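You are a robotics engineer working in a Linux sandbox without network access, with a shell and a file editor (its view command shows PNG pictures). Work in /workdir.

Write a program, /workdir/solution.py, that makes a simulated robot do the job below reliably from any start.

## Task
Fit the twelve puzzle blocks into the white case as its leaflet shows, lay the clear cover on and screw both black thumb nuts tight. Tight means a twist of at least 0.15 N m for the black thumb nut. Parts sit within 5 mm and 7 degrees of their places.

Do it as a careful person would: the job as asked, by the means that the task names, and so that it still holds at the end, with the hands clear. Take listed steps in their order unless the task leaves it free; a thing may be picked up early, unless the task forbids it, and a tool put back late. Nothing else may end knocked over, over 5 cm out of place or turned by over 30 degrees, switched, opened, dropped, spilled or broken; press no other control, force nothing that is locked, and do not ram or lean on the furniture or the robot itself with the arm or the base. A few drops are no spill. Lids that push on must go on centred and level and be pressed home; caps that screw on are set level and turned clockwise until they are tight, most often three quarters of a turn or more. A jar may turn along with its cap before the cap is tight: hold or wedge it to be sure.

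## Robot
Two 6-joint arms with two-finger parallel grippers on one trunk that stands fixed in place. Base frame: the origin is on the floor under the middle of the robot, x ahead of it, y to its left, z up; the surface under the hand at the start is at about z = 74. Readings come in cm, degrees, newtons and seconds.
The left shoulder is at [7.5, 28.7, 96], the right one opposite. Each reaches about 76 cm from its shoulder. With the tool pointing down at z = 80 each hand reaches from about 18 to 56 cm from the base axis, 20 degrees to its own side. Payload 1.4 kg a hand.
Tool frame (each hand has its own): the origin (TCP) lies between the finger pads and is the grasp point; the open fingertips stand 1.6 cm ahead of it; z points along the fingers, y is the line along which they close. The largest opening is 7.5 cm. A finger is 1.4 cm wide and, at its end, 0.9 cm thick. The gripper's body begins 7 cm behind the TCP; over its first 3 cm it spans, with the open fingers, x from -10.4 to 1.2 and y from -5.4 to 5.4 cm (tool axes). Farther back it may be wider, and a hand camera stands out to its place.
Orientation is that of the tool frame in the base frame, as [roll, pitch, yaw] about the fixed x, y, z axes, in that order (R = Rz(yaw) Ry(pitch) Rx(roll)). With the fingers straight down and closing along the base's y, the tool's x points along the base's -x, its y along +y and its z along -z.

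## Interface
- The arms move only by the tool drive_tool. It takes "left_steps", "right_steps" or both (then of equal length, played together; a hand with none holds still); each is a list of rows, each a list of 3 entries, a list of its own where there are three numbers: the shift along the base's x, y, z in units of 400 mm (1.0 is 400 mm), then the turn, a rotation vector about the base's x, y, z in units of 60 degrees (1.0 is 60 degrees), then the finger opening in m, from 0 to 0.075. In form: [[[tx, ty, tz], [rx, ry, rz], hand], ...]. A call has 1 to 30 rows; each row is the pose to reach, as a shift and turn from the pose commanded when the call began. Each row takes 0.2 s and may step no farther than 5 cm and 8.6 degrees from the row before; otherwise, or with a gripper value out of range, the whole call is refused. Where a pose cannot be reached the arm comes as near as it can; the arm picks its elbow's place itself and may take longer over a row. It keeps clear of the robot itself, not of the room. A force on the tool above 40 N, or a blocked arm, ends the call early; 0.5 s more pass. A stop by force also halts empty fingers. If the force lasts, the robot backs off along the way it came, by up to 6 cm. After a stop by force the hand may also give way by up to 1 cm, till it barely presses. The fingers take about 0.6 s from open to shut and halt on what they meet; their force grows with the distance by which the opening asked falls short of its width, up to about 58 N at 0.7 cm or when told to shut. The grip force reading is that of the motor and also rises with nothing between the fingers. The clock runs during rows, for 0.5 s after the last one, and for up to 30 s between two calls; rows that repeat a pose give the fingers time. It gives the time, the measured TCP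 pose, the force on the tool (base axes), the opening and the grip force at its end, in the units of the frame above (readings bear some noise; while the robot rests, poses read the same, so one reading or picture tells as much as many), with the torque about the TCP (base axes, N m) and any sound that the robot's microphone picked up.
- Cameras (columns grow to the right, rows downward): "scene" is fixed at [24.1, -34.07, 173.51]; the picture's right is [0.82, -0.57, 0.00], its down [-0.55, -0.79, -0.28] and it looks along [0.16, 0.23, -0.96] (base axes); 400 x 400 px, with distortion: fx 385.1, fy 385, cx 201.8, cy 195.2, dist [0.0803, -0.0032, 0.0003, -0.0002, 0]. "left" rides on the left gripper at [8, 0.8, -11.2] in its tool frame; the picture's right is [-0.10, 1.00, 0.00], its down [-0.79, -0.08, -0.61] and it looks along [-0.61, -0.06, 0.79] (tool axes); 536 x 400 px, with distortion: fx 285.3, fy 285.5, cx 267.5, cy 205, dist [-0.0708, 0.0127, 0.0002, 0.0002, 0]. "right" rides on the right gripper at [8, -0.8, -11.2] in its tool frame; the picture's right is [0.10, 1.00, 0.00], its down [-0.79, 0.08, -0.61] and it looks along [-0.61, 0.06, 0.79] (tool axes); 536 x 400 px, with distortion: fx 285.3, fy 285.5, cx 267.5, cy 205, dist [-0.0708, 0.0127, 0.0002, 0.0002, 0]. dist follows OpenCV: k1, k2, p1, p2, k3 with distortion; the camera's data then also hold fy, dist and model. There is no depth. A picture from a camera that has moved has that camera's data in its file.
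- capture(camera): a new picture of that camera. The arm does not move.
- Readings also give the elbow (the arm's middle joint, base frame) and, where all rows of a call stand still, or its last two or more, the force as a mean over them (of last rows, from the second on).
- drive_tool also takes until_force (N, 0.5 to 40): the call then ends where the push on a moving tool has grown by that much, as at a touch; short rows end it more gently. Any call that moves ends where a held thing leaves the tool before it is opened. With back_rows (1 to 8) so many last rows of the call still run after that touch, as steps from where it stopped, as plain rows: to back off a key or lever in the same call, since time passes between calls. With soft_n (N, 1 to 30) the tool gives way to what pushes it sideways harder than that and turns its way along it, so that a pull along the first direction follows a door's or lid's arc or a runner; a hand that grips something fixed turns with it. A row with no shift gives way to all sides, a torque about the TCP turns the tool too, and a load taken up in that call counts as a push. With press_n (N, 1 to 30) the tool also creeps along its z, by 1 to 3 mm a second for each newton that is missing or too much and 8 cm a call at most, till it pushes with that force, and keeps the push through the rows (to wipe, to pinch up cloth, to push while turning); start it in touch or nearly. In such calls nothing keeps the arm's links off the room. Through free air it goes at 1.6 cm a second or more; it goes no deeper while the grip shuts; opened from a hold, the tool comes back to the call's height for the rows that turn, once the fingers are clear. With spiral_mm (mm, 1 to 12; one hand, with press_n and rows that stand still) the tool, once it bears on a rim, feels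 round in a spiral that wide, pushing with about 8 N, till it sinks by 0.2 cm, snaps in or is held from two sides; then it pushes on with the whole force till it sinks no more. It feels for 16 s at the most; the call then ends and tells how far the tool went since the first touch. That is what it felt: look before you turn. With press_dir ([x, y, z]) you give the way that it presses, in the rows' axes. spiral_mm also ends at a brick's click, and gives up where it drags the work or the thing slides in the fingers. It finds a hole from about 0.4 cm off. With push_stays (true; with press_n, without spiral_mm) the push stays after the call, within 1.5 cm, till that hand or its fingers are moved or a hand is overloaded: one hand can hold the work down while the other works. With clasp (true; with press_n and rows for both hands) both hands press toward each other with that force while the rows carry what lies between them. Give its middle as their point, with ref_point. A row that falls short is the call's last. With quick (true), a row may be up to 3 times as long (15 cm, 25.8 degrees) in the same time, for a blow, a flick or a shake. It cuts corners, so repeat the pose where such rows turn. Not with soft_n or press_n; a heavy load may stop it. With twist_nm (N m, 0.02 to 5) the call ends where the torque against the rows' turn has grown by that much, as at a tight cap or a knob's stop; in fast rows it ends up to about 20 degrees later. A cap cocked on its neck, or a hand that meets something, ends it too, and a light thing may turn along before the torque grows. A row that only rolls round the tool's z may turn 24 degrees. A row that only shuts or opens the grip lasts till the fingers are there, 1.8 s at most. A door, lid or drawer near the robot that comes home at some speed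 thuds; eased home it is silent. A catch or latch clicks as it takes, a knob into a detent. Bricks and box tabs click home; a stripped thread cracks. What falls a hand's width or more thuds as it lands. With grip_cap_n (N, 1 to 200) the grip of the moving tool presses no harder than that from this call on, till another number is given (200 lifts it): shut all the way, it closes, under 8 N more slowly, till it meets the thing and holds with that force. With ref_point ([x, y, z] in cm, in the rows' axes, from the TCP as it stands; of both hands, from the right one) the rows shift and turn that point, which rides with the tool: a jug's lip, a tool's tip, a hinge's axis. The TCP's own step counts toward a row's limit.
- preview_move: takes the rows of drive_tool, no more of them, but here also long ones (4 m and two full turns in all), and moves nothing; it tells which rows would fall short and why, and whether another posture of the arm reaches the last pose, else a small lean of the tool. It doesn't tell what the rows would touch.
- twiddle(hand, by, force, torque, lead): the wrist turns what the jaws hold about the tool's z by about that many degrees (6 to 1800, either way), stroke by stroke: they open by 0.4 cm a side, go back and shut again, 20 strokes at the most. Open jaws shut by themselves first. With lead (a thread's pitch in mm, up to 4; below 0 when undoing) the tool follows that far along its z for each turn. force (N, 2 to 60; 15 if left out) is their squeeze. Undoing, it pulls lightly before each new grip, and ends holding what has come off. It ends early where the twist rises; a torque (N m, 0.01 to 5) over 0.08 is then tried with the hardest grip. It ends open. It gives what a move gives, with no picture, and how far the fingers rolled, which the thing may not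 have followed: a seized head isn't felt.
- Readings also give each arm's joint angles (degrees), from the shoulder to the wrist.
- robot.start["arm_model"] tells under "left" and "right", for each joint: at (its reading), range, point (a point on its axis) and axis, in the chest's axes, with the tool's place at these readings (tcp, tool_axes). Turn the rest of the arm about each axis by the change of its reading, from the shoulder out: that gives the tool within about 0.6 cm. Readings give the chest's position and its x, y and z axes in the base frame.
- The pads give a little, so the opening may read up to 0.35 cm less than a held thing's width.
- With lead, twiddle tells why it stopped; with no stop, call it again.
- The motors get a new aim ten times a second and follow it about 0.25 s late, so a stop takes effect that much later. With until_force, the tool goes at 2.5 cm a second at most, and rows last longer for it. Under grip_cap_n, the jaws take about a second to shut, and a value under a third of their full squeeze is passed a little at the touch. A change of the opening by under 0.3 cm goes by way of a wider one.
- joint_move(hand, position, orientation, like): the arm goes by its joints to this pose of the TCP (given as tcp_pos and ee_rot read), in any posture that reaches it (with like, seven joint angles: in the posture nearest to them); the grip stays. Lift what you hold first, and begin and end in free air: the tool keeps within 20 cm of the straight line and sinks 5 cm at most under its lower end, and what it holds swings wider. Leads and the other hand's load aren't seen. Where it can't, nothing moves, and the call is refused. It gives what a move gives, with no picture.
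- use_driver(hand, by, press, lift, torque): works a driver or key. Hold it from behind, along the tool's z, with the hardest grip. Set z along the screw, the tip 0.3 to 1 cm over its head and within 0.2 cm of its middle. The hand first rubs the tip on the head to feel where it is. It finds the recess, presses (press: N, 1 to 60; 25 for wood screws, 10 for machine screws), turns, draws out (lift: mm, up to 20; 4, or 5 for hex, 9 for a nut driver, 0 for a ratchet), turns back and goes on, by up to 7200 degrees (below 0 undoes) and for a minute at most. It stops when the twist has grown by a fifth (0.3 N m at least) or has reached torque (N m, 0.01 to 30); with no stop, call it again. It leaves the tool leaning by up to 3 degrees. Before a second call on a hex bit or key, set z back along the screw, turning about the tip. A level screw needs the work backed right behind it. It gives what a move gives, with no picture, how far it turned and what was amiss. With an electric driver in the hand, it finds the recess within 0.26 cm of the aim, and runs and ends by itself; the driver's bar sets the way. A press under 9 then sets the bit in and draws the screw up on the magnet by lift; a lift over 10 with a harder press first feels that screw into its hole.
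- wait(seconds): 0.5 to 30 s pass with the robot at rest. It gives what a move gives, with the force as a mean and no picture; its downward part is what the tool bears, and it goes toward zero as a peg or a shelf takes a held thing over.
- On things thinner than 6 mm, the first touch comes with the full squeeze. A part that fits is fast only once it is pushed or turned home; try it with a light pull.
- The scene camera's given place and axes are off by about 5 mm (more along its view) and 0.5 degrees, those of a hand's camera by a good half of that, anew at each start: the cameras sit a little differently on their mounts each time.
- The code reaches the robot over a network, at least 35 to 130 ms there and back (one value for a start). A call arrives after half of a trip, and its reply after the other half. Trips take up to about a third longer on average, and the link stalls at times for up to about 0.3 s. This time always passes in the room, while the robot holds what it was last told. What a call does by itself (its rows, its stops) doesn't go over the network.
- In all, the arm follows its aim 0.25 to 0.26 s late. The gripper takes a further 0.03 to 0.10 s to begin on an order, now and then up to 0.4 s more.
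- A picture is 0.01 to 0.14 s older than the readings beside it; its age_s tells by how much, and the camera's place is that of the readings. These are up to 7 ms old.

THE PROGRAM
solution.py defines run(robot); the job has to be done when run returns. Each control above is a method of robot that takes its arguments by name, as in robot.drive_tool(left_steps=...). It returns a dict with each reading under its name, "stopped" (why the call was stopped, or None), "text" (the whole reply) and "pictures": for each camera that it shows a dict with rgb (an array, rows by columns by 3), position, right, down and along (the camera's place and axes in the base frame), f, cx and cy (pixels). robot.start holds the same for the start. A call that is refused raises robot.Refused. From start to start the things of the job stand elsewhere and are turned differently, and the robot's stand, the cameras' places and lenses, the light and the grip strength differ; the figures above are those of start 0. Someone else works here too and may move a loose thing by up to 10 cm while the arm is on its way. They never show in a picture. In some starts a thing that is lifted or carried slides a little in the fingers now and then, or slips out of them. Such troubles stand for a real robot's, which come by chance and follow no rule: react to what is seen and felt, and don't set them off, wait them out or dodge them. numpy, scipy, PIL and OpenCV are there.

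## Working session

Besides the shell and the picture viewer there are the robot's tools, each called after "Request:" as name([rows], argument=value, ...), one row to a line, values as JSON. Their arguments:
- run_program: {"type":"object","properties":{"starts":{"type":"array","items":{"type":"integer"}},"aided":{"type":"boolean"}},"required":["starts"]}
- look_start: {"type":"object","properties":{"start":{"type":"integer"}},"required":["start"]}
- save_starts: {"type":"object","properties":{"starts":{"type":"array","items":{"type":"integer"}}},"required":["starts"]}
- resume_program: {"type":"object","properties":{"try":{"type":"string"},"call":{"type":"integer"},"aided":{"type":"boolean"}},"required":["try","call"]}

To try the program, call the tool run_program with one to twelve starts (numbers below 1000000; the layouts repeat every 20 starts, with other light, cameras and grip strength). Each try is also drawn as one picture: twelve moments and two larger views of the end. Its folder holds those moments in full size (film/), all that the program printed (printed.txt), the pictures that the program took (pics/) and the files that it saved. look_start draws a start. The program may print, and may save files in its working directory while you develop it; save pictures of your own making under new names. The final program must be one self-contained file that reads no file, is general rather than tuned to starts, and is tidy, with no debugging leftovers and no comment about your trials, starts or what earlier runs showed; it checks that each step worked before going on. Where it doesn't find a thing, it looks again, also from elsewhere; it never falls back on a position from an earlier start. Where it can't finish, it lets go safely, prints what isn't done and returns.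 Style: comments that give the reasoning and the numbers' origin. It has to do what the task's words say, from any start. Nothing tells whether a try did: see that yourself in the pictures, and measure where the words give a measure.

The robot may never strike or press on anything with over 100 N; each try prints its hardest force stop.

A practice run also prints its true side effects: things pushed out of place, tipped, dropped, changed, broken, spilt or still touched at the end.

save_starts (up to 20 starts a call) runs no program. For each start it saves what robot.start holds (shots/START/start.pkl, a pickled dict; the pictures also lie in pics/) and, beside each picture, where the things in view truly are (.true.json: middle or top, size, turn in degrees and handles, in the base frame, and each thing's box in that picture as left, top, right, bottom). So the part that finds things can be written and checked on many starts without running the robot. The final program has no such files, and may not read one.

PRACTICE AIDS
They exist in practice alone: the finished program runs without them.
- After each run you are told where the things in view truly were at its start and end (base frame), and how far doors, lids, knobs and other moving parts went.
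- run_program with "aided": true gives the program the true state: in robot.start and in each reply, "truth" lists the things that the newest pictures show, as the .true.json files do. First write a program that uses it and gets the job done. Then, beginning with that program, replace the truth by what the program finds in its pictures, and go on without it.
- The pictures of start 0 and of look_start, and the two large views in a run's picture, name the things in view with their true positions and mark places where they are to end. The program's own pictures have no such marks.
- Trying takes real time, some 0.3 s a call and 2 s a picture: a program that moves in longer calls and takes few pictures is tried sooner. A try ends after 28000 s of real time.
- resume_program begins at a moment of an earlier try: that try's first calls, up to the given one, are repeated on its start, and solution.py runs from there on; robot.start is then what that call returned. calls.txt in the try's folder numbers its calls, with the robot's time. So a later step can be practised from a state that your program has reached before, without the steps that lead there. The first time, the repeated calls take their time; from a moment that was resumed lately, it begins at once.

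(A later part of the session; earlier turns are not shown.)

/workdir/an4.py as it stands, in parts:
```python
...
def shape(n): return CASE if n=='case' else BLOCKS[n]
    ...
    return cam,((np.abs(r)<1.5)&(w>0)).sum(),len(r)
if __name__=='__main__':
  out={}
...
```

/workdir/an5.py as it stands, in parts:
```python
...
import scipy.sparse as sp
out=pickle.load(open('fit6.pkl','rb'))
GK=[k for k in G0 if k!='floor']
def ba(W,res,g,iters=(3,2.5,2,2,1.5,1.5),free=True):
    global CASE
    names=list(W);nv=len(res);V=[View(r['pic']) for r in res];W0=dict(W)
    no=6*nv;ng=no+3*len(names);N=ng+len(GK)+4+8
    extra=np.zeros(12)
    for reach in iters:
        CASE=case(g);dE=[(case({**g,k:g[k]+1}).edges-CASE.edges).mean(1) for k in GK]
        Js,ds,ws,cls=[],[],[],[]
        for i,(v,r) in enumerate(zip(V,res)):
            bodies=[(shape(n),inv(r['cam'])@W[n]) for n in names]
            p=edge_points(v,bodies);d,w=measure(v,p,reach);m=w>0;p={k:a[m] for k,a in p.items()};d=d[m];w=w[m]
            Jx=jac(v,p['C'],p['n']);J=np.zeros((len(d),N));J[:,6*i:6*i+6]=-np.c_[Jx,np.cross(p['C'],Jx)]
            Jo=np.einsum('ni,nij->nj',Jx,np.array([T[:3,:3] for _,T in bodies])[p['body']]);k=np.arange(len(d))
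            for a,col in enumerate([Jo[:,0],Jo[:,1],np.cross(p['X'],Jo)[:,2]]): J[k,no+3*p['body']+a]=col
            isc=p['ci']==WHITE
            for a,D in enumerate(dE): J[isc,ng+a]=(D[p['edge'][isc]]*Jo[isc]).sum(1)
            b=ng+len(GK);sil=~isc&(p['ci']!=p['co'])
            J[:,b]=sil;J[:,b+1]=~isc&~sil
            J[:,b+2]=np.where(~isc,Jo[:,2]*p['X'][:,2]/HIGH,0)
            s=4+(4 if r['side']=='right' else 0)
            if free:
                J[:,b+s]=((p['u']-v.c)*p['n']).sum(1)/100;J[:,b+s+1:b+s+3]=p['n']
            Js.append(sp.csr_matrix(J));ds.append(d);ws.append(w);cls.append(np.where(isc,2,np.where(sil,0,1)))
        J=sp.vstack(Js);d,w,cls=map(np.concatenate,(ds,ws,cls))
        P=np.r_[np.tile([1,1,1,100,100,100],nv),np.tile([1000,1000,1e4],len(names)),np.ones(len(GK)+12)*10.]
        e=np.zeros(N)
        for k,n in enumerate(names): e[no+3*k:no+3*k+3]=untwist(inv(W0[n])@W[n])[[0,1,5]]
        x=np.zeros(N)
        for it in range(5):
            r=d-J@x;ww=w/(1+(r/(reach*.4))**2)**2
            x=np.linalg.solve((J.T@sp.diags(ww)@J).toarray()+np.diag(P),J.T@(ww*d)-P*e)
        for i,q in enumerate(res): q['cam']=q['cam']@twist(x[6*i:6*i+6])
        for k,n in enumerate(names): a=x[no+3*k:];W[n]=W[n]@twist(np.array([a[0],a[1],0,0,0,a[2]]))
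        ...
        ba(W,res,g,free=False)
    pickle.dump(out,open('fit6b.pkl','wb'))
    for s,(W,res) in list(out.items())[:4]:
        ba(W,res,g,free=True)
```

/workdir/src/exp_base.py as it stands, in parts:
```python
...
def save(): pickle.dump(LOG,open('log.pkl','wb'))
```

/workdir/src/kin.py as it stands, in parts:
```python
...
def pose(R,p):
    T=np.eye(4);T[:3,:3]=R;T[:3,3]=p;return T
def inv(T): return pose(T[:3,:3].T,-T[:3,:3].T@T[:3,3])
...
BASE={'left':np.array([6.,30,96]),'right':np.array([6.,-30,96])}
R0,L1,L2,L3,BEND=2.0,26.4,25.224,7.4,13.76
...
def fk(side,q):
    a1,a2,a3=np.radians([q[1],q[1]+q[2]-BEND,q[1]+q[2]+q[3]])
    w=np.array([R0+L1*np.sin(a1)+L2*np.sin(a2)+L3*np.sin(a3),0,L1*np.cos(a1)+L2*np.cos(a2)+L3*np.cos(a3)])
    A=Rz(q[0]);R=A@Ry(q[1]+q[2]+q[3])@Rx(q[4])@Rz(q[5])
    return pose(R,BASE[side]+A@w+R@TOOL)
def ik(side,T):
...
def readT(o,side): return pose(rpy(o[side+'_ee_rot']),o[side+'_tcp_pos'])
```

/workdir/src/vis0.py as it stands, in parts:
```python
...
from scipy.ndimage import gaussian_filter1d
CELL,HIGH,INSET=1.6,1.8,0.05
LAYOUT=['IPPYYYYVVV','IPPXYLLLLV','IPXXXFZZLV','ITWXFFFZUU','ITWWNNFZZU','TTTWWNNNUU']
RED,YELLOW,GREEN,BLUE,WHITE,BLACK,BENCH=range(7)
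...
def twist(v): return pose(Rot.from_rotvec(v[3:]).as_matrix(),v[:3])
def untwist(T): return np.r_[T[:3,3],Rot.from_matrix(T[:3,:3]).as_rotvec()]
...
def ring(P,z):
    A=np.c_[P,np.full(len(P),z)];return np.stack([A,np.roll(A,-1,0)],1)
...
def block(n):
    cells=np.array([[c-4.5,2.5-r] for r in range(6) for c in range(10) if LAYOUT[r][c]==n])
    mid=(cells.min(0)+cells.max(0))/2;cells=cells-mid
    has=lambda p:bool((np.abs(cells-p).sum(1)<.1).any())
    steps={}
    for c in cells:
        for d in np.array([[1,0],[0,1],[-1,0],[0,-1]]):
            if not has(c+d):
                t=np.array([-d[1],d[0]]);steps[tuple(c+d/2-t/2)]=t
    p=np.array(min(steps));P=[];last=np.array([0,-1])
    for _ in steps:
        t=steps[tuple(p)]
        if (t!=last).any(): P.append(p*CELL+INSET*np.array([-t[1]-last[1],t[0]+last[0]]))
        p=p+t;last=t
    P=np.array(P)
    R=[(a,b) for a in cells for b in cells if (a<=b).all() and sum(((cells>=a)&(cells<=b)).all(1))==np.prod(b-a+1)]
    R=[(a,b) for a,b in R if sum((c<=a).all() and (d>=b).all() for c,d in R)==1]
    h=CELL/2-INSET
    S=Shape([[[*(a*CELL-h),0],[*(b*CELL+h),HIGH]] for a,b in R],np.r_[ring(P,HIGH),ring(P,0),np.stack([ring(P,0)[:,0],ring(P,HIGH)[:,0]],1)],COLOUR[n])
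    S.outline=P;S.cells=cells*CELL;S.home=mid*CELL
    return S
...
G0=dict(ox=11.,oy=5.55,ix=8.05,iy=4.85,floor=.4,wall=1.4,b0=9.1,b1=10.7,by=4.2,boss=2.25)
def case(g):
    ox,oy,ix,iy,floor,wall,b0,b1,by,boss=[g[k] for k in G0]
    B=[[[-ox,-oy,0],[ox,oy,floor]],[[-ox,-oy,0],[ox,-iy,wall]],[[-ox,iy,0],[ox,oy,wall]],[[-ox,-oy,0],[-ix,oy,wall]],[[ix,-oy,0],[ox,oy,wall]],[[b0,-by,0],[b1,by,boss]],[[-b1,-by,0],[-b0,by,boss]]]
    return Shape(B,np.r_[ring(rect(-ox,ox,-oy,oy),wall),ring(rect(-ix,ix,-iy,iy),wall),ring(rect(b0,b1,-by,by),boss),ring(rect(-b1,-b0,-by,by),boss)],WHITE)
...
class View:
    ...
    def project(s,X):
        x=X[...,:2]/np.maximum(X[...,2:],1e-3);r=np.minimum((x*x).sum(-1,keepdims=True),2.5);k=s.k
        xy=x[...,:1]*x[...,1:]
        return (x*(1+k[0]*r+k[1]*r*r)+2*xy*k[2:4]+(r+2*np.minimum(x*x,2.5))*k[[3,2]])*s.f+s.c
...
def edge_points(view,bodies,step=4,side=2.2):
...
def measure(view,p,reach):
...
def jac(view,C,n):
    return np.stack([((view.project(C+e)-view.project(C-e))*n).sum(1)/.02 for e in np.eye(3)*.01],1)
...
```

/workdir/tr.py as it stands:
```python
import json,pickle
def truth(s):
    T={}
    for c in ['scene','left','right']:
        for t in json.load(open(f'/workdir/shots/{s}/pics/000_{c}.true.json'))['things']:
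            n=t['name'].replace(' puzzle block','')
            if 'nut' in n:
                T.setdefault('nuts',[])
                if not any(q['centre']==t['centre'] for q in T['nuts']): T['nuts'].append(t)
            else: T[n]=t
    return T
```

```bash
cd /workdir; sed -i 's/^G0=.*/G0=dict(ox=10.98,oy=5.56,ix=8.05,iy=4.85,floor=.4,wall=1.35,b0=9.1,b1=10.77,by=3.95,boss=2.42)/' src/vis0.py; cat > an6.py <<'E'
exec(open('an4.py').read().split("if __name__")[0])
import scipy.sparse as sp
out=pickle.load(open('fit6b.pkl','rb'))
GK=[k for k in G0 if k!='floor']
def ba(W,res,g,iters=(3,2.5,2,2)):
    global CASE
    names=list(W);nv=len(res);V=[View(r['pic']) for r in res];W0=dict(W)
    no=6*nv;ng=no+3*len(names);N=ng+len(GK)+9
    for reach in iters:
        CASE=case(g);dE=[(case({**g,k:g[k]+1}).edges-CASE.edges).mean(1) for k in GK]
        Js,ds,ws,cls=[],[],[],[]
        for i,(v,r) in enumerate(zip(V,res)):
            bodies=[(shape(n),inv(r['cam'])@W[n]) for n in names]
            p=edge_points(v,bodies);d,w=measure(v,p,reach);m=w>0;p={k:a[m] for k,a in p.items()};d=d[m];w=w[m]
            Jx=jac(v,p['C'],p['n']);J=np.zeros((len(d),N));J[:,6*i:6*i+6]=-np.c_[Jx,np.cross(p['C'],Jx)]
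            Jo=np.einsum('ni,nij->nj',Jx,np.array([T[:3,:3] for _,T in bodies])[p['body']]);k=np.arange(len(d))
            for a,col in enumerate([Jo[:,0],Jo[:,1],np.cross(p['X'],Jo)[:,2]]): J[k,no+3*p['body']+a]=col
            isc=p['ci']==WHITE
            for a,D in enumerate(dE): J[isc,ng+a]=(D[p['edge'][isc]]*Jo[isc]).sum(1)
            b=ng+len(GK);sil=~isc&(p['ci']!=p['co'])
            E=np.array([bodies[bb][0].edges[e] for bb,e in zip(p['body'],p['edge'])]);t=E[:,1]-E[:,0];t/=np.linalg.norm(t,axis=1,keepdims=True)
            outw=(np.c_[t[:,1],-t[:,0],0*t[:,0]]*Jo).sum(1)
            vert=~isc&(np.abs(t[:,2])>.5);top=~isc&~vert&(p['X'][:,2]>1);bot=~isc&~vert&~top
            J[:,b]=sil
            J[:,b+1]=outw*top*sil
            J[:,b+2]=outw*top*~sil;J[:,b+3]=Jo[:,2]*top*~sil
            J[:,b+4]=outw*bot;J[:,b+5]=Jo[:,2]*bot
            J[:,b+6]=-vert.astype(float)*np.linalg.norm(Jx,axis=1)
            Js.append(sp.csr_matrix(J));ds.append(d);ws.append(w);cls.append(np.where(isc,0,np.where(vert,1,np.where(bot,2,np.where(sil,3,4)))))
        J=sp.vstack(Js);d,w,cls=map(np.concatenate,(ds,ws,cls))
        P=np.r_[np.tile([1,1,1,100,100,100],nv),np.tile([1000,1000,1e4],len(names)),np.ones(len(GK)+9)*10.]
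        e=np.zeros(N)
        for k,n in enumerate(names): e[no+3*k:no+3*k+3]=untwist(inv(W0[n])@W[n])[[0,1,5]]
        x=np.zeros(N)
        for it in range(5):
            r=d-J@x;ww=w/(1+(r/(reach*.4))**2)**2
            x=np.linalg.solve((J.T@sp.diags(ww)@J).toarray()+np.diag(P),J.T@(ww*d)-P*e)
        for i,q in enumerate(res): q['cam']=q['cam']@twist(x[6*i:6*i+6])
        for k,n in enumerate(names): a=x[no+3*k:];W[n]=W[n]@twist(np.array([a[0],a[1],0,0,0,a[2]]))
        g={**g,**{k:g[k]+x[ng+a] for a,k in enumerate(GK)}}
    print(np.array([g[k] for k in GK]),'px',x[b].round(2),'mm: topsil out|crease out,z|bot out,z|vert',x[b+1:b+7]*10,'mad',np.array([np.median(np.abs(r[cls==c]))*1.48 for c in range(5)]))
    return g
if __name__=='__main__':
    for s,(W,res) in out.items():
        ba(W,res,dict(G0))
E
time python3 an6.py; python3 -c "
import pickle,numpy as np
from PIL import Image
exec(open('an4.py').read().split('if __name__')[0])
out=pickle.load(open('fit6b.pkl','rb'))
C=[]
for s,(W,res) in out.items():
  for r in res:
    v=View(r['pic'])
    for n,T in W.items():
      if n=='case':continue
      X=(inv(r['cam'])@T)[:3,3];u=v.project(X)
      if X[2]>3 and 60<u[0]<476 and 50<u[1]<170: C.append((r['cam'][2,3]-74+np.linalg.norm(X),u,r['pic']['rgb']))
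C.sort(key=lambda c:c[0])
Wd=Image.new('RGB',(1800,1000))
for i,(h,u,im) in enumerate(C[:6]):
    x,y=u.astype(int);Wd.paste(Image.fromarray(im).crop((x-60,y-40,x+60,y+60)).rotate(180).resize((600,500),Image.BICUBIC),(i%3*600,i//3*500))
Wd.save('v/a.png')
"
```

```text
[10.97  5.56  8.05  4.83  1.39  9.11 10.78  3.95  2.46] px -0.15 mm: topsil out|crease out,z|bot out,z|vert [-0.19 -0.37  0.1  -0.19  2.47 -0.73] mad [0.28 0.45 0.24 0.18 0.21]
[10.99  5.54  8.1   4.82  1.47  9.12 10.77  3.97  2.43] px -0.09 mm: topsil out|crease out,z|bot out,z|vert [-0.15 -0.4   0.11 -0.3   1.93 -0.56] mad [0.23 0.42 0.17 0.14 0.18]
[10.97  5.56  8.03  4.83  1.39  9.1  10.76  3.96  2.46] px -0.0 mm: topsil out|crease out,z|bot out,z|vert [-0.19 -0.33  0.02 -0.21  2.35 -0.74] mad [0.27 0.55 0.4  0.18 0.22]
[10.96  5.56  8.06  4.84  1.38  9.12 10.78  3.95  2.45] px -0.0 mm: topsil out|crease out,z|bot out,z|vert [-0.16 -0.37  0.05 -0.26  2.03 -0.6 ] mad [0.3  0.44 0.21 0.15 0.19]
[10.98  5.55  8.02  4.83  1.4   9.11 10.77  3.95  2.45] px -0.0 mm: topsil out|crease out,z|bot out,z|vert [-0.13 -0.35  0.13 -0.18  2.27 -0.68] mad [0.31 0.41 0.19 0.14 0.18]
[10.97  5.54  8.01  4.96  1.45  9.1  10.75  3.98  2.45] px 0.07 mm: topsil out|crease out,z|bot out,z|vert [-0.11 -0.41 -0.12 -0.19  2.17 -0.66] mad [0.27 0.42 0.27 0.19 0.24]
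[10.97  5.56  8.04  4.85  1.4   9.11 10.76  3.95  2.45] px -0.11 mm: topsil out|crease out,z|bot out,z|vert [-0.23 -0.33  0.14 -0.32  2.16 -0.72] mad [0.31 0.42 0.21 0.18 0.21]
[10.98  5.56  8.02  4.82  1.4   9.1  10.76  3.96  2.46] px 0.04 mm: topsil out|crease out,z|bot out,z|vert [-0.13 -0.34  0.   -0.27  2.12 -0.7 ] mad [0.27 0.45 0.23 0.17 0.21]
real	0m54.697s
user	0m53.699s
sys	0m1.290s
```

View /workdir/v/a.png

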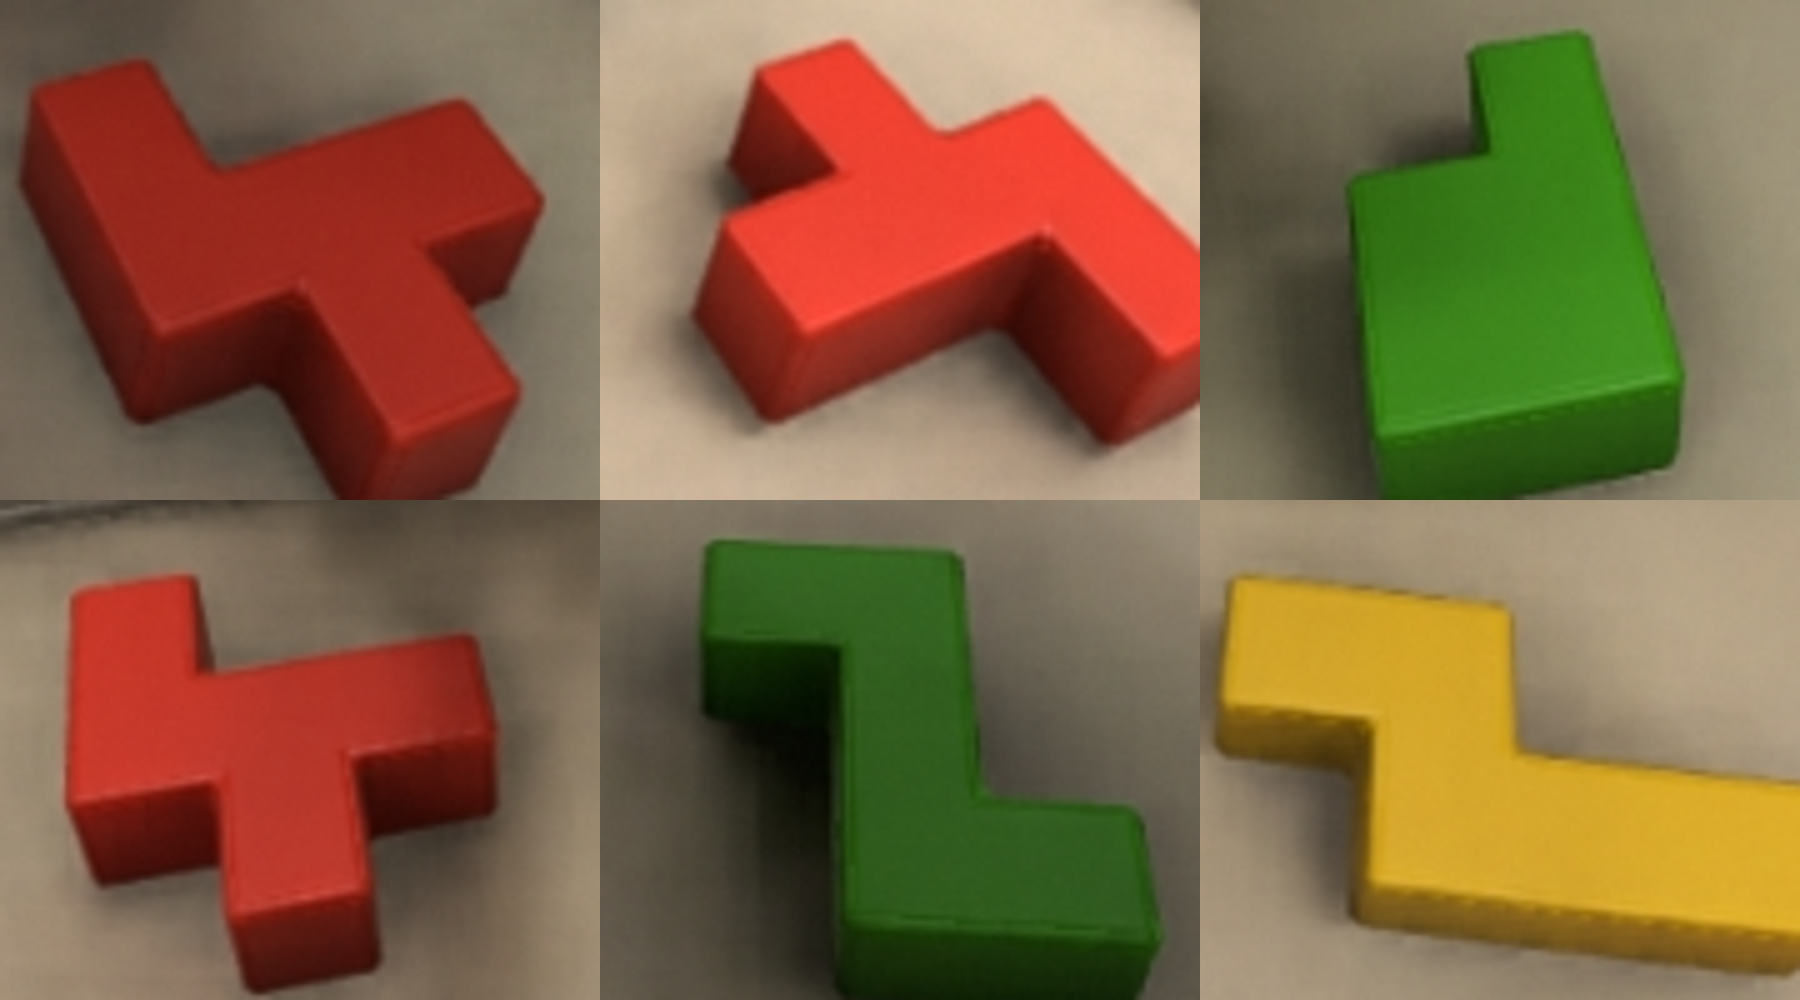

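```bash
cd /workdir; python3 - <<'E'
s=open('src/vis0.py').read()
s=s.replace("CELL,HIGH,INSET=1.6,1.8,0.05","CELL,HIGH,INSET,LOW=1.6,1.8,0.075,0.22")
s=s.replace("[[[*(a*CELL-h),0],[*(b*CELL+h),HIGH]] for a,b in R],np.r_[ring(P,HIGH),ring(P,0),np.stack([ring(P,0)[:,0],ring(P,HIGH)[:,0]],1)]","[[[*(a*CELL-h),LOW],[*(b*CELL+h),HIGH]] for a,b in R],np.r_[ring(P,HIGH),ring(P,LOW)]")
import re
s=re.sub(r"G0=dict.*","G0=dict(ox=10.97,oy=5.56,ix=8.04,iy=4.84,floor=.5,wall=1.4,b0=9.1,b1=10.77,by=3.95,boss=2.45)",s)
open('src/vis0.py','w').write(s)
s=open('an5.py').read().replace("fit6.pkl","fit6b.pkl",1).replace("open('fit6b.pkl','wb')","open('fit6c.pkl','wb')")
s=s[:s.index("    for s,(W,res) in list(out")]
s=s.replace("np.ones(len(GK)+12)*10.","np.ones(len(GK)+12)*1e9").replace("iters=(3,2.5,2,2,1.5,1.5)","iters=(3,3,2,2)")
open('an5b.py','w').write(s)
E
python3 an5b.py; cat > an7.py <<'E'
exec(open('an4.py').read().split("if __name__")[0])
from scipy.optimize import least_squares
out=pickle.load(open('fit6c.pkl','rb'))
def torque(q):
    a1,a2,a3=np.radians([q[1],q[1]+q[2]-BEND,q[1]+q[2]+q[3]])
    return np.sin([a1,a2,a3])
for s,(W,res) in out.items():
  for side in('left','right'):
    R=[r for r in res if r['side']==side and r['good']/r['n']>.45]
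    Xs=[inv(readT(r['o'],side))@View(r['pic']).read for r in R]
    X=Xs[0]@twist(np.mean([untwist(inv(Xs[0])@x) for x in Xs],0))
    if s==0: print(np.array2string(X,precision=4),np.degrees(Rot.from_matrix(X[:3,:3]).as_euler('xyz')))
    Q=[ik(side,View(r['pic']).read@inv(X)) for r in R]
    S=[np.clip((ik(side,r['cmd'])-q)/.3,-1,1) for r,q in zip(R,Q)]
    def f(x,mode):
        e=[]
        for r,q,sg in zip(R,Q,S):
            d=x[:6].copy();t=torque(q)
            if mode>0: d[1]+=x[12]*t[0]+x[13]*t[1];d[2]+=x[14]*t[1];d[3]+=x[15]*t[2]
            if mode>1: d+=x[22:28]*sg
            B=twist(x[16:22]) if mode>0 else np.eye(4)
            B=pose(np.eye(3),BASE[side])@B@pose(np.eye(3),-BASE[side])
            T=B@fk(side,q+d)@twist(x[6:12]);Tt=r['cam']@inv(X)
            e.append(np.r_[(Tt-T)[:3,3]*10,np.degrees(untwist(Tt@inv(T))[3:])*3])
        return np.array(e)
    pri=np.r_[[3]*6,[.3]*3,[.01]*3,[2]*4,[.3]*3,[.01]*3,[.5]*6]
    o=''
    for mode in range(3):
        x=least_squares(lambda x:np.r_[f(x,mode).ravel(),x/pri*.5],np.zeros(28),loss='soft_l1').x
        e=f(x,mode);sd=1.48*np.median(np.abs(e),0)
        print(s,side[0],mode,'mm',sd[:3],'deg',sd[3:]/3,'dq',x[:6],'mount',x[6:9]*10,np.degrees(x[9:12]),*(['g',x[12:16]] if mode==1 else ['bl',x[22:]] if mode==2 else []))
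E
python3 an7.py
```

```text
['ox', 'oy', 'ix', 'iy', 'wall', 'b0', 'b1', 'by', 'boss']
[10.97  5.56  8.04  4.84  1.4   9.1  10.77  3.95  2.45] bias [-0.  0.  0.] intr [0. 0. 0. 0. 0. 0. 0. 0.] mad [0.24 0.22 0.31]
[10.97  5.56  8.04  4.84  1.4   9.1  10.77  3.95  2.45] bias [-0.  0.  0.] intr [0. 0. 0. 0. 0. 0. 0. 0.] mad [0.27 0.2  0.28]
[10.97  5.56  8.04  4.84  1.4   9.1  10.77  3.95  2.45] bias [-0. -0.  0.] intr [0. 0. 0. 0. 0. 0. 0. 0.] mad [0.26 0.22 0.28]
[10.97  5.56  8.04  4.84  1.4   9.1  10.77  3.95  2.45] bias [-0.  0.  0.] intr [0. 0. 0. 0. 0. 0. 0. 0.] mad [0.2  0.24 0.31]
[10.97  5.56  8.04  4.84  1.4   9.1  10.77  3.95  2.45] bias [-0.  0.  0.] intr [0. 0. 0. 0. 0. 0. 0. 0.] mad [0.18 0.19 0.33]
[10.97  5.56  8.04  4.84  1.4   9.1  10.77  3.95  2.45] bias [-0. -0.  0.] intr [0. 0. 0. 0. 0. 0. 0. 0.] mad [0.22 0.23 0.28]
[10.97  5.56  8.04  4.84  1.4   9.1  10.77  3.95  2.45] bias [-0.  0.  0.] intr [0. 0. 0. 0. 0. 0. 0. 0.] mad [0.23 0.21 0.29]
[10.97  5.56  8.04  4.84  1.4   9.1  10.77  3.95  2.45] bias [-0. -0.  0.] intr [0. 0. 0. 0. 0. 0. 0. 0.] mad [0.19 0.2  0.31]
[[ -0.0975  -0.7873  -0.6089   7.9612]
 [  0.9952  -0.0772  -0.0594   0.7815]
 [ -0.0002  -0.6118   0.791  -11.2239]
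 [  0.       0.       0.       1.    ]] [-37.72   0.01  95.59]
0 l 0 mm [0.82 1.42 0.85] deg [0.26 0.13 0.12] dq [ 1.11  0.23  0.93 -0.72  2.03 -0.68] mount [-0.09 -0.71 -4.53] [ 0.25  0.02 -0.  ]
0 l 1 mm [0.6  1.14 0.19] deg [0.08 0.07 0.13] dq [ 0.65 -0.04  0.36 -0.11  2.52 -1.14] mount [ 0.08 -0.2  -1.25] [ 0.15  0.02 -0.04] g [ 0.58 -0.08  0.55  0.59]
0 l 2 mm [0.51 1.01 0.13] deg [0.1  0.05 0.13] dq [ 0.68  0.32  0.34 -0.14  2.51 -1.12] mount [-0.02 -0.28 -1.48] [ 0.15  0.02 -0.03] bl [-0.11 -0.    0.01 -0.02 -0.1  -0.04]
[[  0.0975  -0.787   -0.6092   8.0063]
 [  0.9952   0.0767   0.0602  -0.7927]
 [ -0.0007  -0.6121   0.7907 -11.0498]
 [  0.       0.       0.       1.    ]] [-37.74   0.04  84.41]
0 r 0 mm [0.39 1.49 1.06] deg [0.37 0.1  0.11] dq [-0.17  0.97 -0.49  0.53  0.73  0.09] mount [-0.76  3.25 -7.32] [ 0.    0.33 -0.08]
0 r 1 mm [0.34 0.83 0.2 ] deg [0.1  0.04 0.09] dq [0.06 0.36 0.71 0.76 0.2  0.33] mount [-0.68  2.96 -4.49] [ 0.14  0.23 -0.06] g [ 0.44  0.23 -0.36  0.23]
0 r 2 mm [0.33 0.72 0.17] deg [0.11 0.05 0.09] dq [0.05 0.28 0.82 0.76 0.2  0.33] mount [-0.75  2.99 -3.7 ] [ 0.13  0.22 -0.06] bl [-0.1  -0.01  0.   -0.05 -0.06 -0.01]
1 l 0 mm [0.63 0.53 1.36] deg [0.23 0.17 0.14] dq [ 0.07 -0.35  0.86 -0.65  0.59  1.05] mount [ 0.78  2.22 -2.22] [-0.4  -0.04 -0.02]
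1 l 1 mm [0.58 0.47 0.23] deg [0.1  0.07 0.16] dq [ 0.09 -0.23  0.99 -0.52  1.01  1.04] mount [ 0.83  2.26 -1.29] [-0.4   0.01 -0.02] g [ 0.47  0.29 -0.7   0.26]
1 l 2 mm [0.45 0.56 0.19] deg [0.12 0.07 0.13] dq [ 0.15 -0.14  0.66 -0.46  1.02  1.09] mount [ 0.51  2.18 -1.74] [-0.39 -0.05 -0.02] bl [-0.08 -0.01 -0.01 -0.01 -0.15 -0.04]
1 r 0 mm [0.74 3.63 0.59] deg [0.42 0.15 0.1 ] dq [ 0.12  2.42 -3.46  3.71  2.1  -3.14] mount [ 2.25  2.67 -3.49] [ 0.   -0.1  -0.17]
1 r 1 mm [0.24 0.79 0.32] deg [0.1  0.11 0.09] dq [ 0.08  1.26  0.14  2.35  1.96 -3.11] mount [ 0.78  2.71 -2.68] [-0.04 -0.33 -0.17] g [ 0.24 -0.15  0.56  0.8 ]
1 r 2 mm [0.16 0.62 0.36] deg [0.1  0.11 0.09] dq [ 0.09  0.93  0.32  2.43  1.94 -3.1 ] mount [ 0.67  2.72 -2.08] [-0.05 -0.36 -0.17] bl [-0.11  0.06 -0.02 -0.03 -0.11 -0.02]
10 l 0 mm [1.66 8.57 4.  ] deg [0.22 0.27 0.06] dq [ 1.09  5.02 -4.41  5.38 -1.78  1.23] mount [ -1.99   3.15 -12.4 ] [ 0.44  0.11 -0.03]
10 l 1 mm [0.71 0.92 0.29] deg [0.09 0.09 0.1 ] dq [-0.36 -0.09 -0.99  6.41 -1.3  -0.19] mount [ 1.89  2.24 -0.89] [ 0.02 -0.08 -0.07] g [0.63 0.1  0.96 1.42]
10 l 2 mm [0.55 0.8  0.23] deg [0.08 0.09 0.1 ] dq [-0.36  0.16 -1.08  6.35 -1.32 -0.19] mount [ 1.75  2.2  -0.8 ] [ 0.03 -0.13 -0.06] bl [-0.04 -0.06 -0.02  0.02 -0.1  -0.02]
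10 r 0 mm [1.32 1.63 4.68] deg [0.34 0.29 0.09] dq [ 1.08 -2.25  4.39 -5.36  0.17  1.31] mount [ 0.96 -1.15 -7.55] [ 0.12 -0.04  0.08]
10 r 1 mm [0.62 0.76 0.36] deg [0.07 0.07 0.16] dq [-0.08  1.38 -0.56 -3.84 -0.92  0.39] mount [ 1.21 -0.53 -6.31] [0.04 0.03 0.03] g [ 0.39 -0.56  0.72  0.17]
10 r 2 mm [0.39 0.44 0.28] deg [0.06 0.09 0.12] dq [-0.13  1.49 -0.65 -3.87 -0.97  0.34] mount [ 1.26 -0.42 -5.7 ] [0.03 0.   0.02] bl [-0.17 -0.   -0.   -0.01 -0.11 -0.07]
13 l 0 mm [0.64 2.01 0.62] deg [0.32 0.12 0.14] dq [ 1.16  0.98 -0.62  0.62  1.84  0.78] mount [  5.96  -0.07 -10.64] [0.2  0.23 0.03]
13 l 1 mm [0.2  0.75 0.26] deg [0.1  0.07 0.16] dq [0.71 0.28 0.76 0.59 2.2  0.35] mount [ 6.07  0.25 -7.68] [0.08 0.07 0.01] g [ 0.52 -0.06  0.26  0.35]
13 l 2 mm [0.27 0.74 0.29] deg [0.1  0.07 0.11] dq [0.77 0.21 0.91 0.58 2.24 0.39] mount [ 5.81  0.17 -7.63] [0.08 0.03 0.01] bl [-0.12  0.01 -0.01 -0.04 -0.12 -0.08]
13 r 0 mm [0.54 0.77 1.17] deg [0.21 0.17 0.11] dq [ 0.57 -0.46  1.21 -1.05  2.16  4.79] mount [-1.48  0.34  0.15] [ 0.07 -0.09  0.13]
13 r 1 mm [0.52 0.73 0.33] deg [0.08 0.14 0.11] dq [ 0.67 -0.47  0.44 -0.63  1.61  4.99] mount [-1.52 -0.07  1.21] [ 0.13 -0.08  0.14] g [0.72 0.1  0.5  0.24]
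13 r 2 mm [0.55 0.49 0.37] deg [0.06 0.14 0.07] dq [ 0.58 -0.11  0.28 -0.73  1.59  4.93] mount [-1.79 -0.06 -0.31] [ 0.13 -0.08  0.14] bl [-0.16  0.   -0.01  0.01 -0.03 -0.03]
3 l 0 mm [0.62 4.36 0.83] deg [0.26 0.15 0.16] dq [ 1.6   3.24 -3.61  4.51  0.71 -0.48] mount [-0.55  0.93 -6.65] [ 0.16 -0.07 -0.04]
3 l 1 mm [0.5  0.85 0.27] deg [0.07 0.13 0.14] dq [-0.03  2.03 -1.21  3.49  1.37 -1.99] mount [-0.17  2.6  -4.57] [-0.13 -0.17 -0.14] g [-0.16 -1.09  1.83  0.26]
3 l 2 mm [0.3  0.36 0.29] deg [0.1  0.07 0.07] dq [-0.03  1.69 -1.11  3.69  1.35 -1.96] mount [-0.13  2.58 -2.76] [-0.13 -0.18 -0.14] bl [-0.22  0.01 -0.01 -0.03 -0.13 -0.03]
3 r 0 mm [0.53 1.19 1.01] deg [0.24 0.12 0.13] dq [-0.74  0.03  0.23  0.09 -1.36 -1.81] mount [ 1.94 -2.53 -2.28] [ 0.09 -0.08  0.  ]
3 r 1 mm [0.55 0.75 0.44] deg [0.08 0.13 0.13] dq [-0.58  0.35 -0.01  0.26 -2.02 -1.62] mount [ 2.23 -2.71 -1.  ] [ 0.13 -0.    0.01] g [ 0.33  0.26 -0.    0.9 ]
3 r 2 mm [0.39 0.42 0.42] deg [0.11 0.12 0.04] dq [-0.72  0.76 -0.12  0.11 -2.02 -1.7 ] mount [ 2.09 -2.73 -2.44] [ 0.13 -0.02  0.01] bl [-0.25 -0.02  0.06  0.02 -0.09 -0.01]
6 l 0 mm [0.67 1.08 0.78] deg [0.19 0.14 0.14] dq [-0.12  0.69  0.26 -0.61 -1.33  0.1 ] mount [ 2.19  0.94 -3.28] [ 0.24  0.16 -0.02]
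6 l 1 mm [0.55 0.53 0.37] deg [0.09 0.12 0.11] dq [-0.25  0.64  0.13 -0.49 -0.89 -0.01] mount [ 1.93  1.36 -2.29] [ 0.16  0.12 -0.04] g [ 0.27 -0.08  0.55  0.08]
6 l 2 mm [0.5  0.38 0.41] deg [0.1  0.1  0.09] dq [-0.18  0.63  0.08 -0.55 -0.89  0.04] mount [ 1.73  1.31 -2.41] [ 0.16  0.12 -0.03] bl [-0.09 -0.   -0.06 -0.04 -0.1  -0.06]
6 r 0 mm [0.76 4.25 1.01] deg [0.66 0.16 0.13] dq [ 0.15  0.66 -1.23  1.67  2.12  2.21] mount [-0.13  1.98  0.81] [-0.46 -0.13  0.02]
6 r 1 mm [0.26 0.81 0.17] deg [0.09 0.07 0.13] dq [0.43 1.03 0.29 0.81 1.58 2.49] mount [-1.36  1.17 -1.79] [-0.26 -0.26  0.05] g [ 0.13 -0.31  0.53  0.49]
6 r 2 mm [0.27 0.57 0.13] deg [0.08 0.05 0.1 ] dq [0.44 0.94 0.22 0.96 1.62 2.5 ] mount [-1.29  1.2  -1.1 ] [-0.27 -0.29  0.05] bl [-0.06  0.   -0.03  0.02 -0.08 -0.06]
8 l 0 mm [0.54 0.78 1.05] deg [0.29 0.14 0.14] dq [ 0.76 -0.23  0.71 -0.8   2.15  1.9 ] mount [-2.49 -0.42  0.93] [-0.11  0.07  0.08]
8 l 1 mm [0.39 0.83 0.41] deg [0.11 0.06 0.12] dq [ 0.61  0.07  0.19 -0.22  2.64  1.71] mount [-2.74 -0.25  0.68] [-0.18  0.07  0.07] g [ 0.67  0.09 -0.07  0.36]
8 l 2 mm [0.37 0.58 0.45] deg [0.07 0.07 0.07] dq [ 0.64  0.03  0.29 -0.23  2.67  1.76] mount [-2.81 -0.38  1.46] [-0.17  0.05  0.07] bl [-0.12 -0.03 -0.01 -0.02 -0.09 -0.07]
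8 r 0 mm [0.62 2.2  0.64] deg [0.23 0.17 0.07] dq [-0.36  1.05 -0.87  1.58  1.57  4.24] mount [-1.52 -1.76 -5.76] [-0.14  0.05  0.18]
8 r 1 mm [0.51 0.41 0.19] deg [0.12 0.07 0.08] dq [ 0.35 -0.32  0.32  1.5   1.2   4.96] mount [-0.84 -1.8  -2.43] [-0.03 -0.02  0.19] g [0.31 0.63 0.19 0.75]
8 r 2 mm [0.48 0.52 0.2 ] deg [0.13 0.06 0.07] dq [ 0.31 -0.33  0.39  1.51  1.19  4.94] mount [-0.9  -1.68 -2.66] [-0.04 -0.01  0.19] bl [-0.09 -0.    0.    0.    0.04 -0.01]
9 l 0 mm [1.1  1.83 0.93] deg [0.31 0.13 0.09] dq [-0.09  1.28 -1.52  2.04 -2.24  1.82] mount [ 0.17 -2.92 -1.89] [0.28 0.02 0.14]
9 l 1 mm [0.39 0.56 0.18] deg [0.08 0.06 0.15] dq [-0.57  0.78  0.09  1.49 -1.5   1.32] mount [ 0.18 -2.03 -2.51] [ 0.21 -0.14  0.1 ] g [ 0.4  -0.74  0.68  0.65]
9 l 2 mm [0.4  0.57 0.15] deg [0.08 0.06 0.11] dq [-0.56  0.76  0.01  1.52 -1.5   1.34] mount [ 0.21 -1.98 -2.83] [ 0.2  -0.13  0.1 ] bl [-0.05  0.01  0.02  0.04  0.02 -0.04]
9 r 0 mm [1.06 2.02 1.59] deg [0.22 0.15 0.16] dq [ 0.41 -1.67  2.89 -3.63 -0.52  0.28] mount [ 3.68 -0.72 -5.73] [-0.04 -0.2   0.03]
9 r 1 mm [0.27 0.39 0.21] deg [0.09 0.09 0.12] dq [-0.31 -0.2   0.44 -2.37 -1.   -0.37] mount [ 4.37 -0.32 -1.72] [-0.12 -0.26 -0.  ] g [ 0.36  0.45 -0.16  0.48]
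9 r 2 mm [0.25 0.28 0.15] deg [0.11 0.1  0.13] dq [-0.2  -0.28  0.38 -2.28 -1.01 -0.28] mount [ 4.09 -0.56 -2.31] [-0.09 -0.28  0.01] bl [-0.12 -0.01  0.05  0.03 -0.1  -0.01]
```

```bash
cd /workdir; ls; ls src runs; wc -l src/*.py *.py; cat src/kin.py src/exp_base.py
```

```text
an1.py
an2.py
an3.py
an4.py
an5.py
an5b.py
an6.py
an7.py
fit6.pkl
fit6b.pkl
fit6c.pkl
mont.py
pics
runs
shots
solution.py
src
start0
tr.py
v
runs:
002_start7
003_start0
004_start0
005_start0
005_start6
005_start9
006_start0
006_start1
006_start10
006_start13
006_start3
006_start6
006_start8
006_start9

src:
exp1.py
exp2.py
exp_base.py
kin.py
vis0.py
   19 src/exp1.py
   34 src/exp2.py
   31 src/exp_base.py
   39 src/kin.py
  144 src/vis0.py
   12 an1.py
   15 an2.py
   18 an3.py
   65 an4.py
   48 an5.py
   46 an5b.py
   45 an6.py
   31 an7.py
   14 mont.py
  104 solution.py
   11 tr.py
  676 total
import numpy as np
from scipy.spatial.transform import Rotation as Rot
DOWN=np.diag([-1.,1,-1])
def Rx(a):
    c,s=np.cos(np.radians(a)),np.sin(np.radians(a));return np.array([[1,0,0],[0,c,-s],[0,s,c]])
def Ry(a):
    c,s=np.cos(np.radians(a)),np.sin(np.radians(a));return np.array([[c,0,s],[0,1,0],[-s,0,c]])
def Rz(a):
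    c,s=np.cos(np.radians(a)),np.sin(np.radians(a));return np.array([[c,-s,0],[s,c,0],[0,0,1]])
def pose(R,p):
    T=np.eye(4);T[:3,:3]=R;T[:3,3]=p;return T
def inv(T): return pose(T[:3,:3].T,-T[:3,:3].T@T[:3,3])
def rpy(e): return Rz(e[2])@Ry(e[1])@Rx(e[0])
BASE={'left':np.array([6.,30,96]),'right':np.array([6.,-30,96])}
R0,L1,L2,L3,BEND=2.0,26.4,25.224,7.4,13.76
TOOL=np.array([4.4,0,16.633])
LO=np.array([-148,-88,14,-88,-88,-118.]);HI=np.array([148,118,175,88,88,118.])
def fk(side,q):
    a1,a2,a3=np.radians([q[1],q[1]+q[2]-BEND,q[1]+q[2]+q[3]])
    w=np.array([R0+L1*np.sin(a1)+L2*np.sin(a2)+L3*np.sin(a3),0,L1*np.cos(a1)+L2*np.cos(a2)+L3*np.cos(a3)])
    A=Rz(q[0]);R=A@Ry(q[1]+q[2]+q[3])@Rx(q[4])@Rz(q[5])
    return pose(R,BASE[side]+A@w+R@TOOL)
def ik(side,T):
    R=T[:3,:3];w=T[:3,3]-R@TOOL-BASE[side]
    az=np.degrees(np.arctan2(w[1],w[0]));M=Rz(-az)@R
    phi=np.arctan2(M[0,2],M[2,2])%(2*np.pi);yaw=np.arcsin(-M[1,2]);roll=np.arctan2(M[1,0],M[1,1])
    r=np.hypot(w[0],w[1])-R0-L3*np.sin(phi);z=w[2]-L3*np.cos(phi)
    c=(r*r+z*z-L1*L1-L2*L2)/(2*L1*L2)
    if abs(c)>1: return None
    e=np.arccos(c);s=np.arctan2(r,z)-np.arctan2(L2*np.sin(e),L1+L2*np.cos(e))
    s,e,phi=np.degrees([s,e,phi]);e+=BEND
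    return np.array([az,s,e,phi-s-e,np.degrees(yaw),np.degrees(roll)])
def ok(side,T,m=3):
    q=ik(side,T)
    return q is not None and np.all(q>LO+m) and np.all(q<HI-m) and q[2]>25
def readq(o,side):
    j=o[side+'_joint angles'];m=1 if side=='right' else -1
    return np.array([m*j[0],j[1],j[3],j[4],m*(j[5]-90),m*j[6]])
def readT(o,side): return pose(rpy(o[side+'_ee_rot']),o[side+'_tcp_pos'])
import pickle,time
LOG=[]
class Arm:
    def __init__(s,robot,side):
        s.r=robot;s.side=side;s.T=readT(robot.start,side);s.g=0.075;s.o=robot.start
    def rows(s,Ts):
        return [[list((T[:3,3]-s.T[:3,3])/40),list(Rot.from_matrix(T[:3,:3]@s.T[:3,:3].T).as_rotvec(degrees=True)/60),s.g] for T in Ts]
    def send(s,Ts,tag='',**kw):
        t=time.time()
        o=s.r.drive_tool(**{s.side+'_steps':s.rows(Ts)},**kw);s.T=Ts[-1];s.o=o
        LOG.append(dict(kind='move',side=s.side,cmd=s.T,tag=tag,real=time.time()-t,o={k:v for k,v in o.items() if k!='truth'}))
        if o['stopped'] or 'out of reach' in o['text']:
            print('STOP',tag,o['text']);s.T=readT(o,s.side)
        return o
    def go(s,T,g=None,hold=0,tag='',**kw):
        if g is not None: s.g=g
        q0,q1=ik(s.side,s.T),ik(s.side,T)
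        n=1
        while True:
            Ts=[s.T]+[fk(s.side,q0+(q1-q0)*k/n) for k in range(1,n+1)]
            if all(np.linalg.norm(a[:3,3]-b[:3,3])<4 and Rot.from_matrix(a[:3,:3]@b[:3,:3].T).magnitude()<0.14 for a,b in zip(Ts,Ts[1:])): break
            n+=1
        Ts=Ts[1:]+[T]*hold
        while Ts:
            o=s.send(Ts[:20],tag,**kw);Ts=Ts[20:]
        return o
    def cap(s,tag=''):
        t=time.time();o=s.r.capture(camera=s.side)
        LOG.append(dict(kind='pic',side=s.side,cmd=s.T,tag=tag,pic=o['pictures'][s.side],o={k:v for k,v in s.o.items() if k not in('truth','pictures')},truth=o.get('truth'),real=time.time()-t))
        return o['pictures'][s.side]
def save(): pickle.dump(LOG,open('log.pkl','wb'))
```

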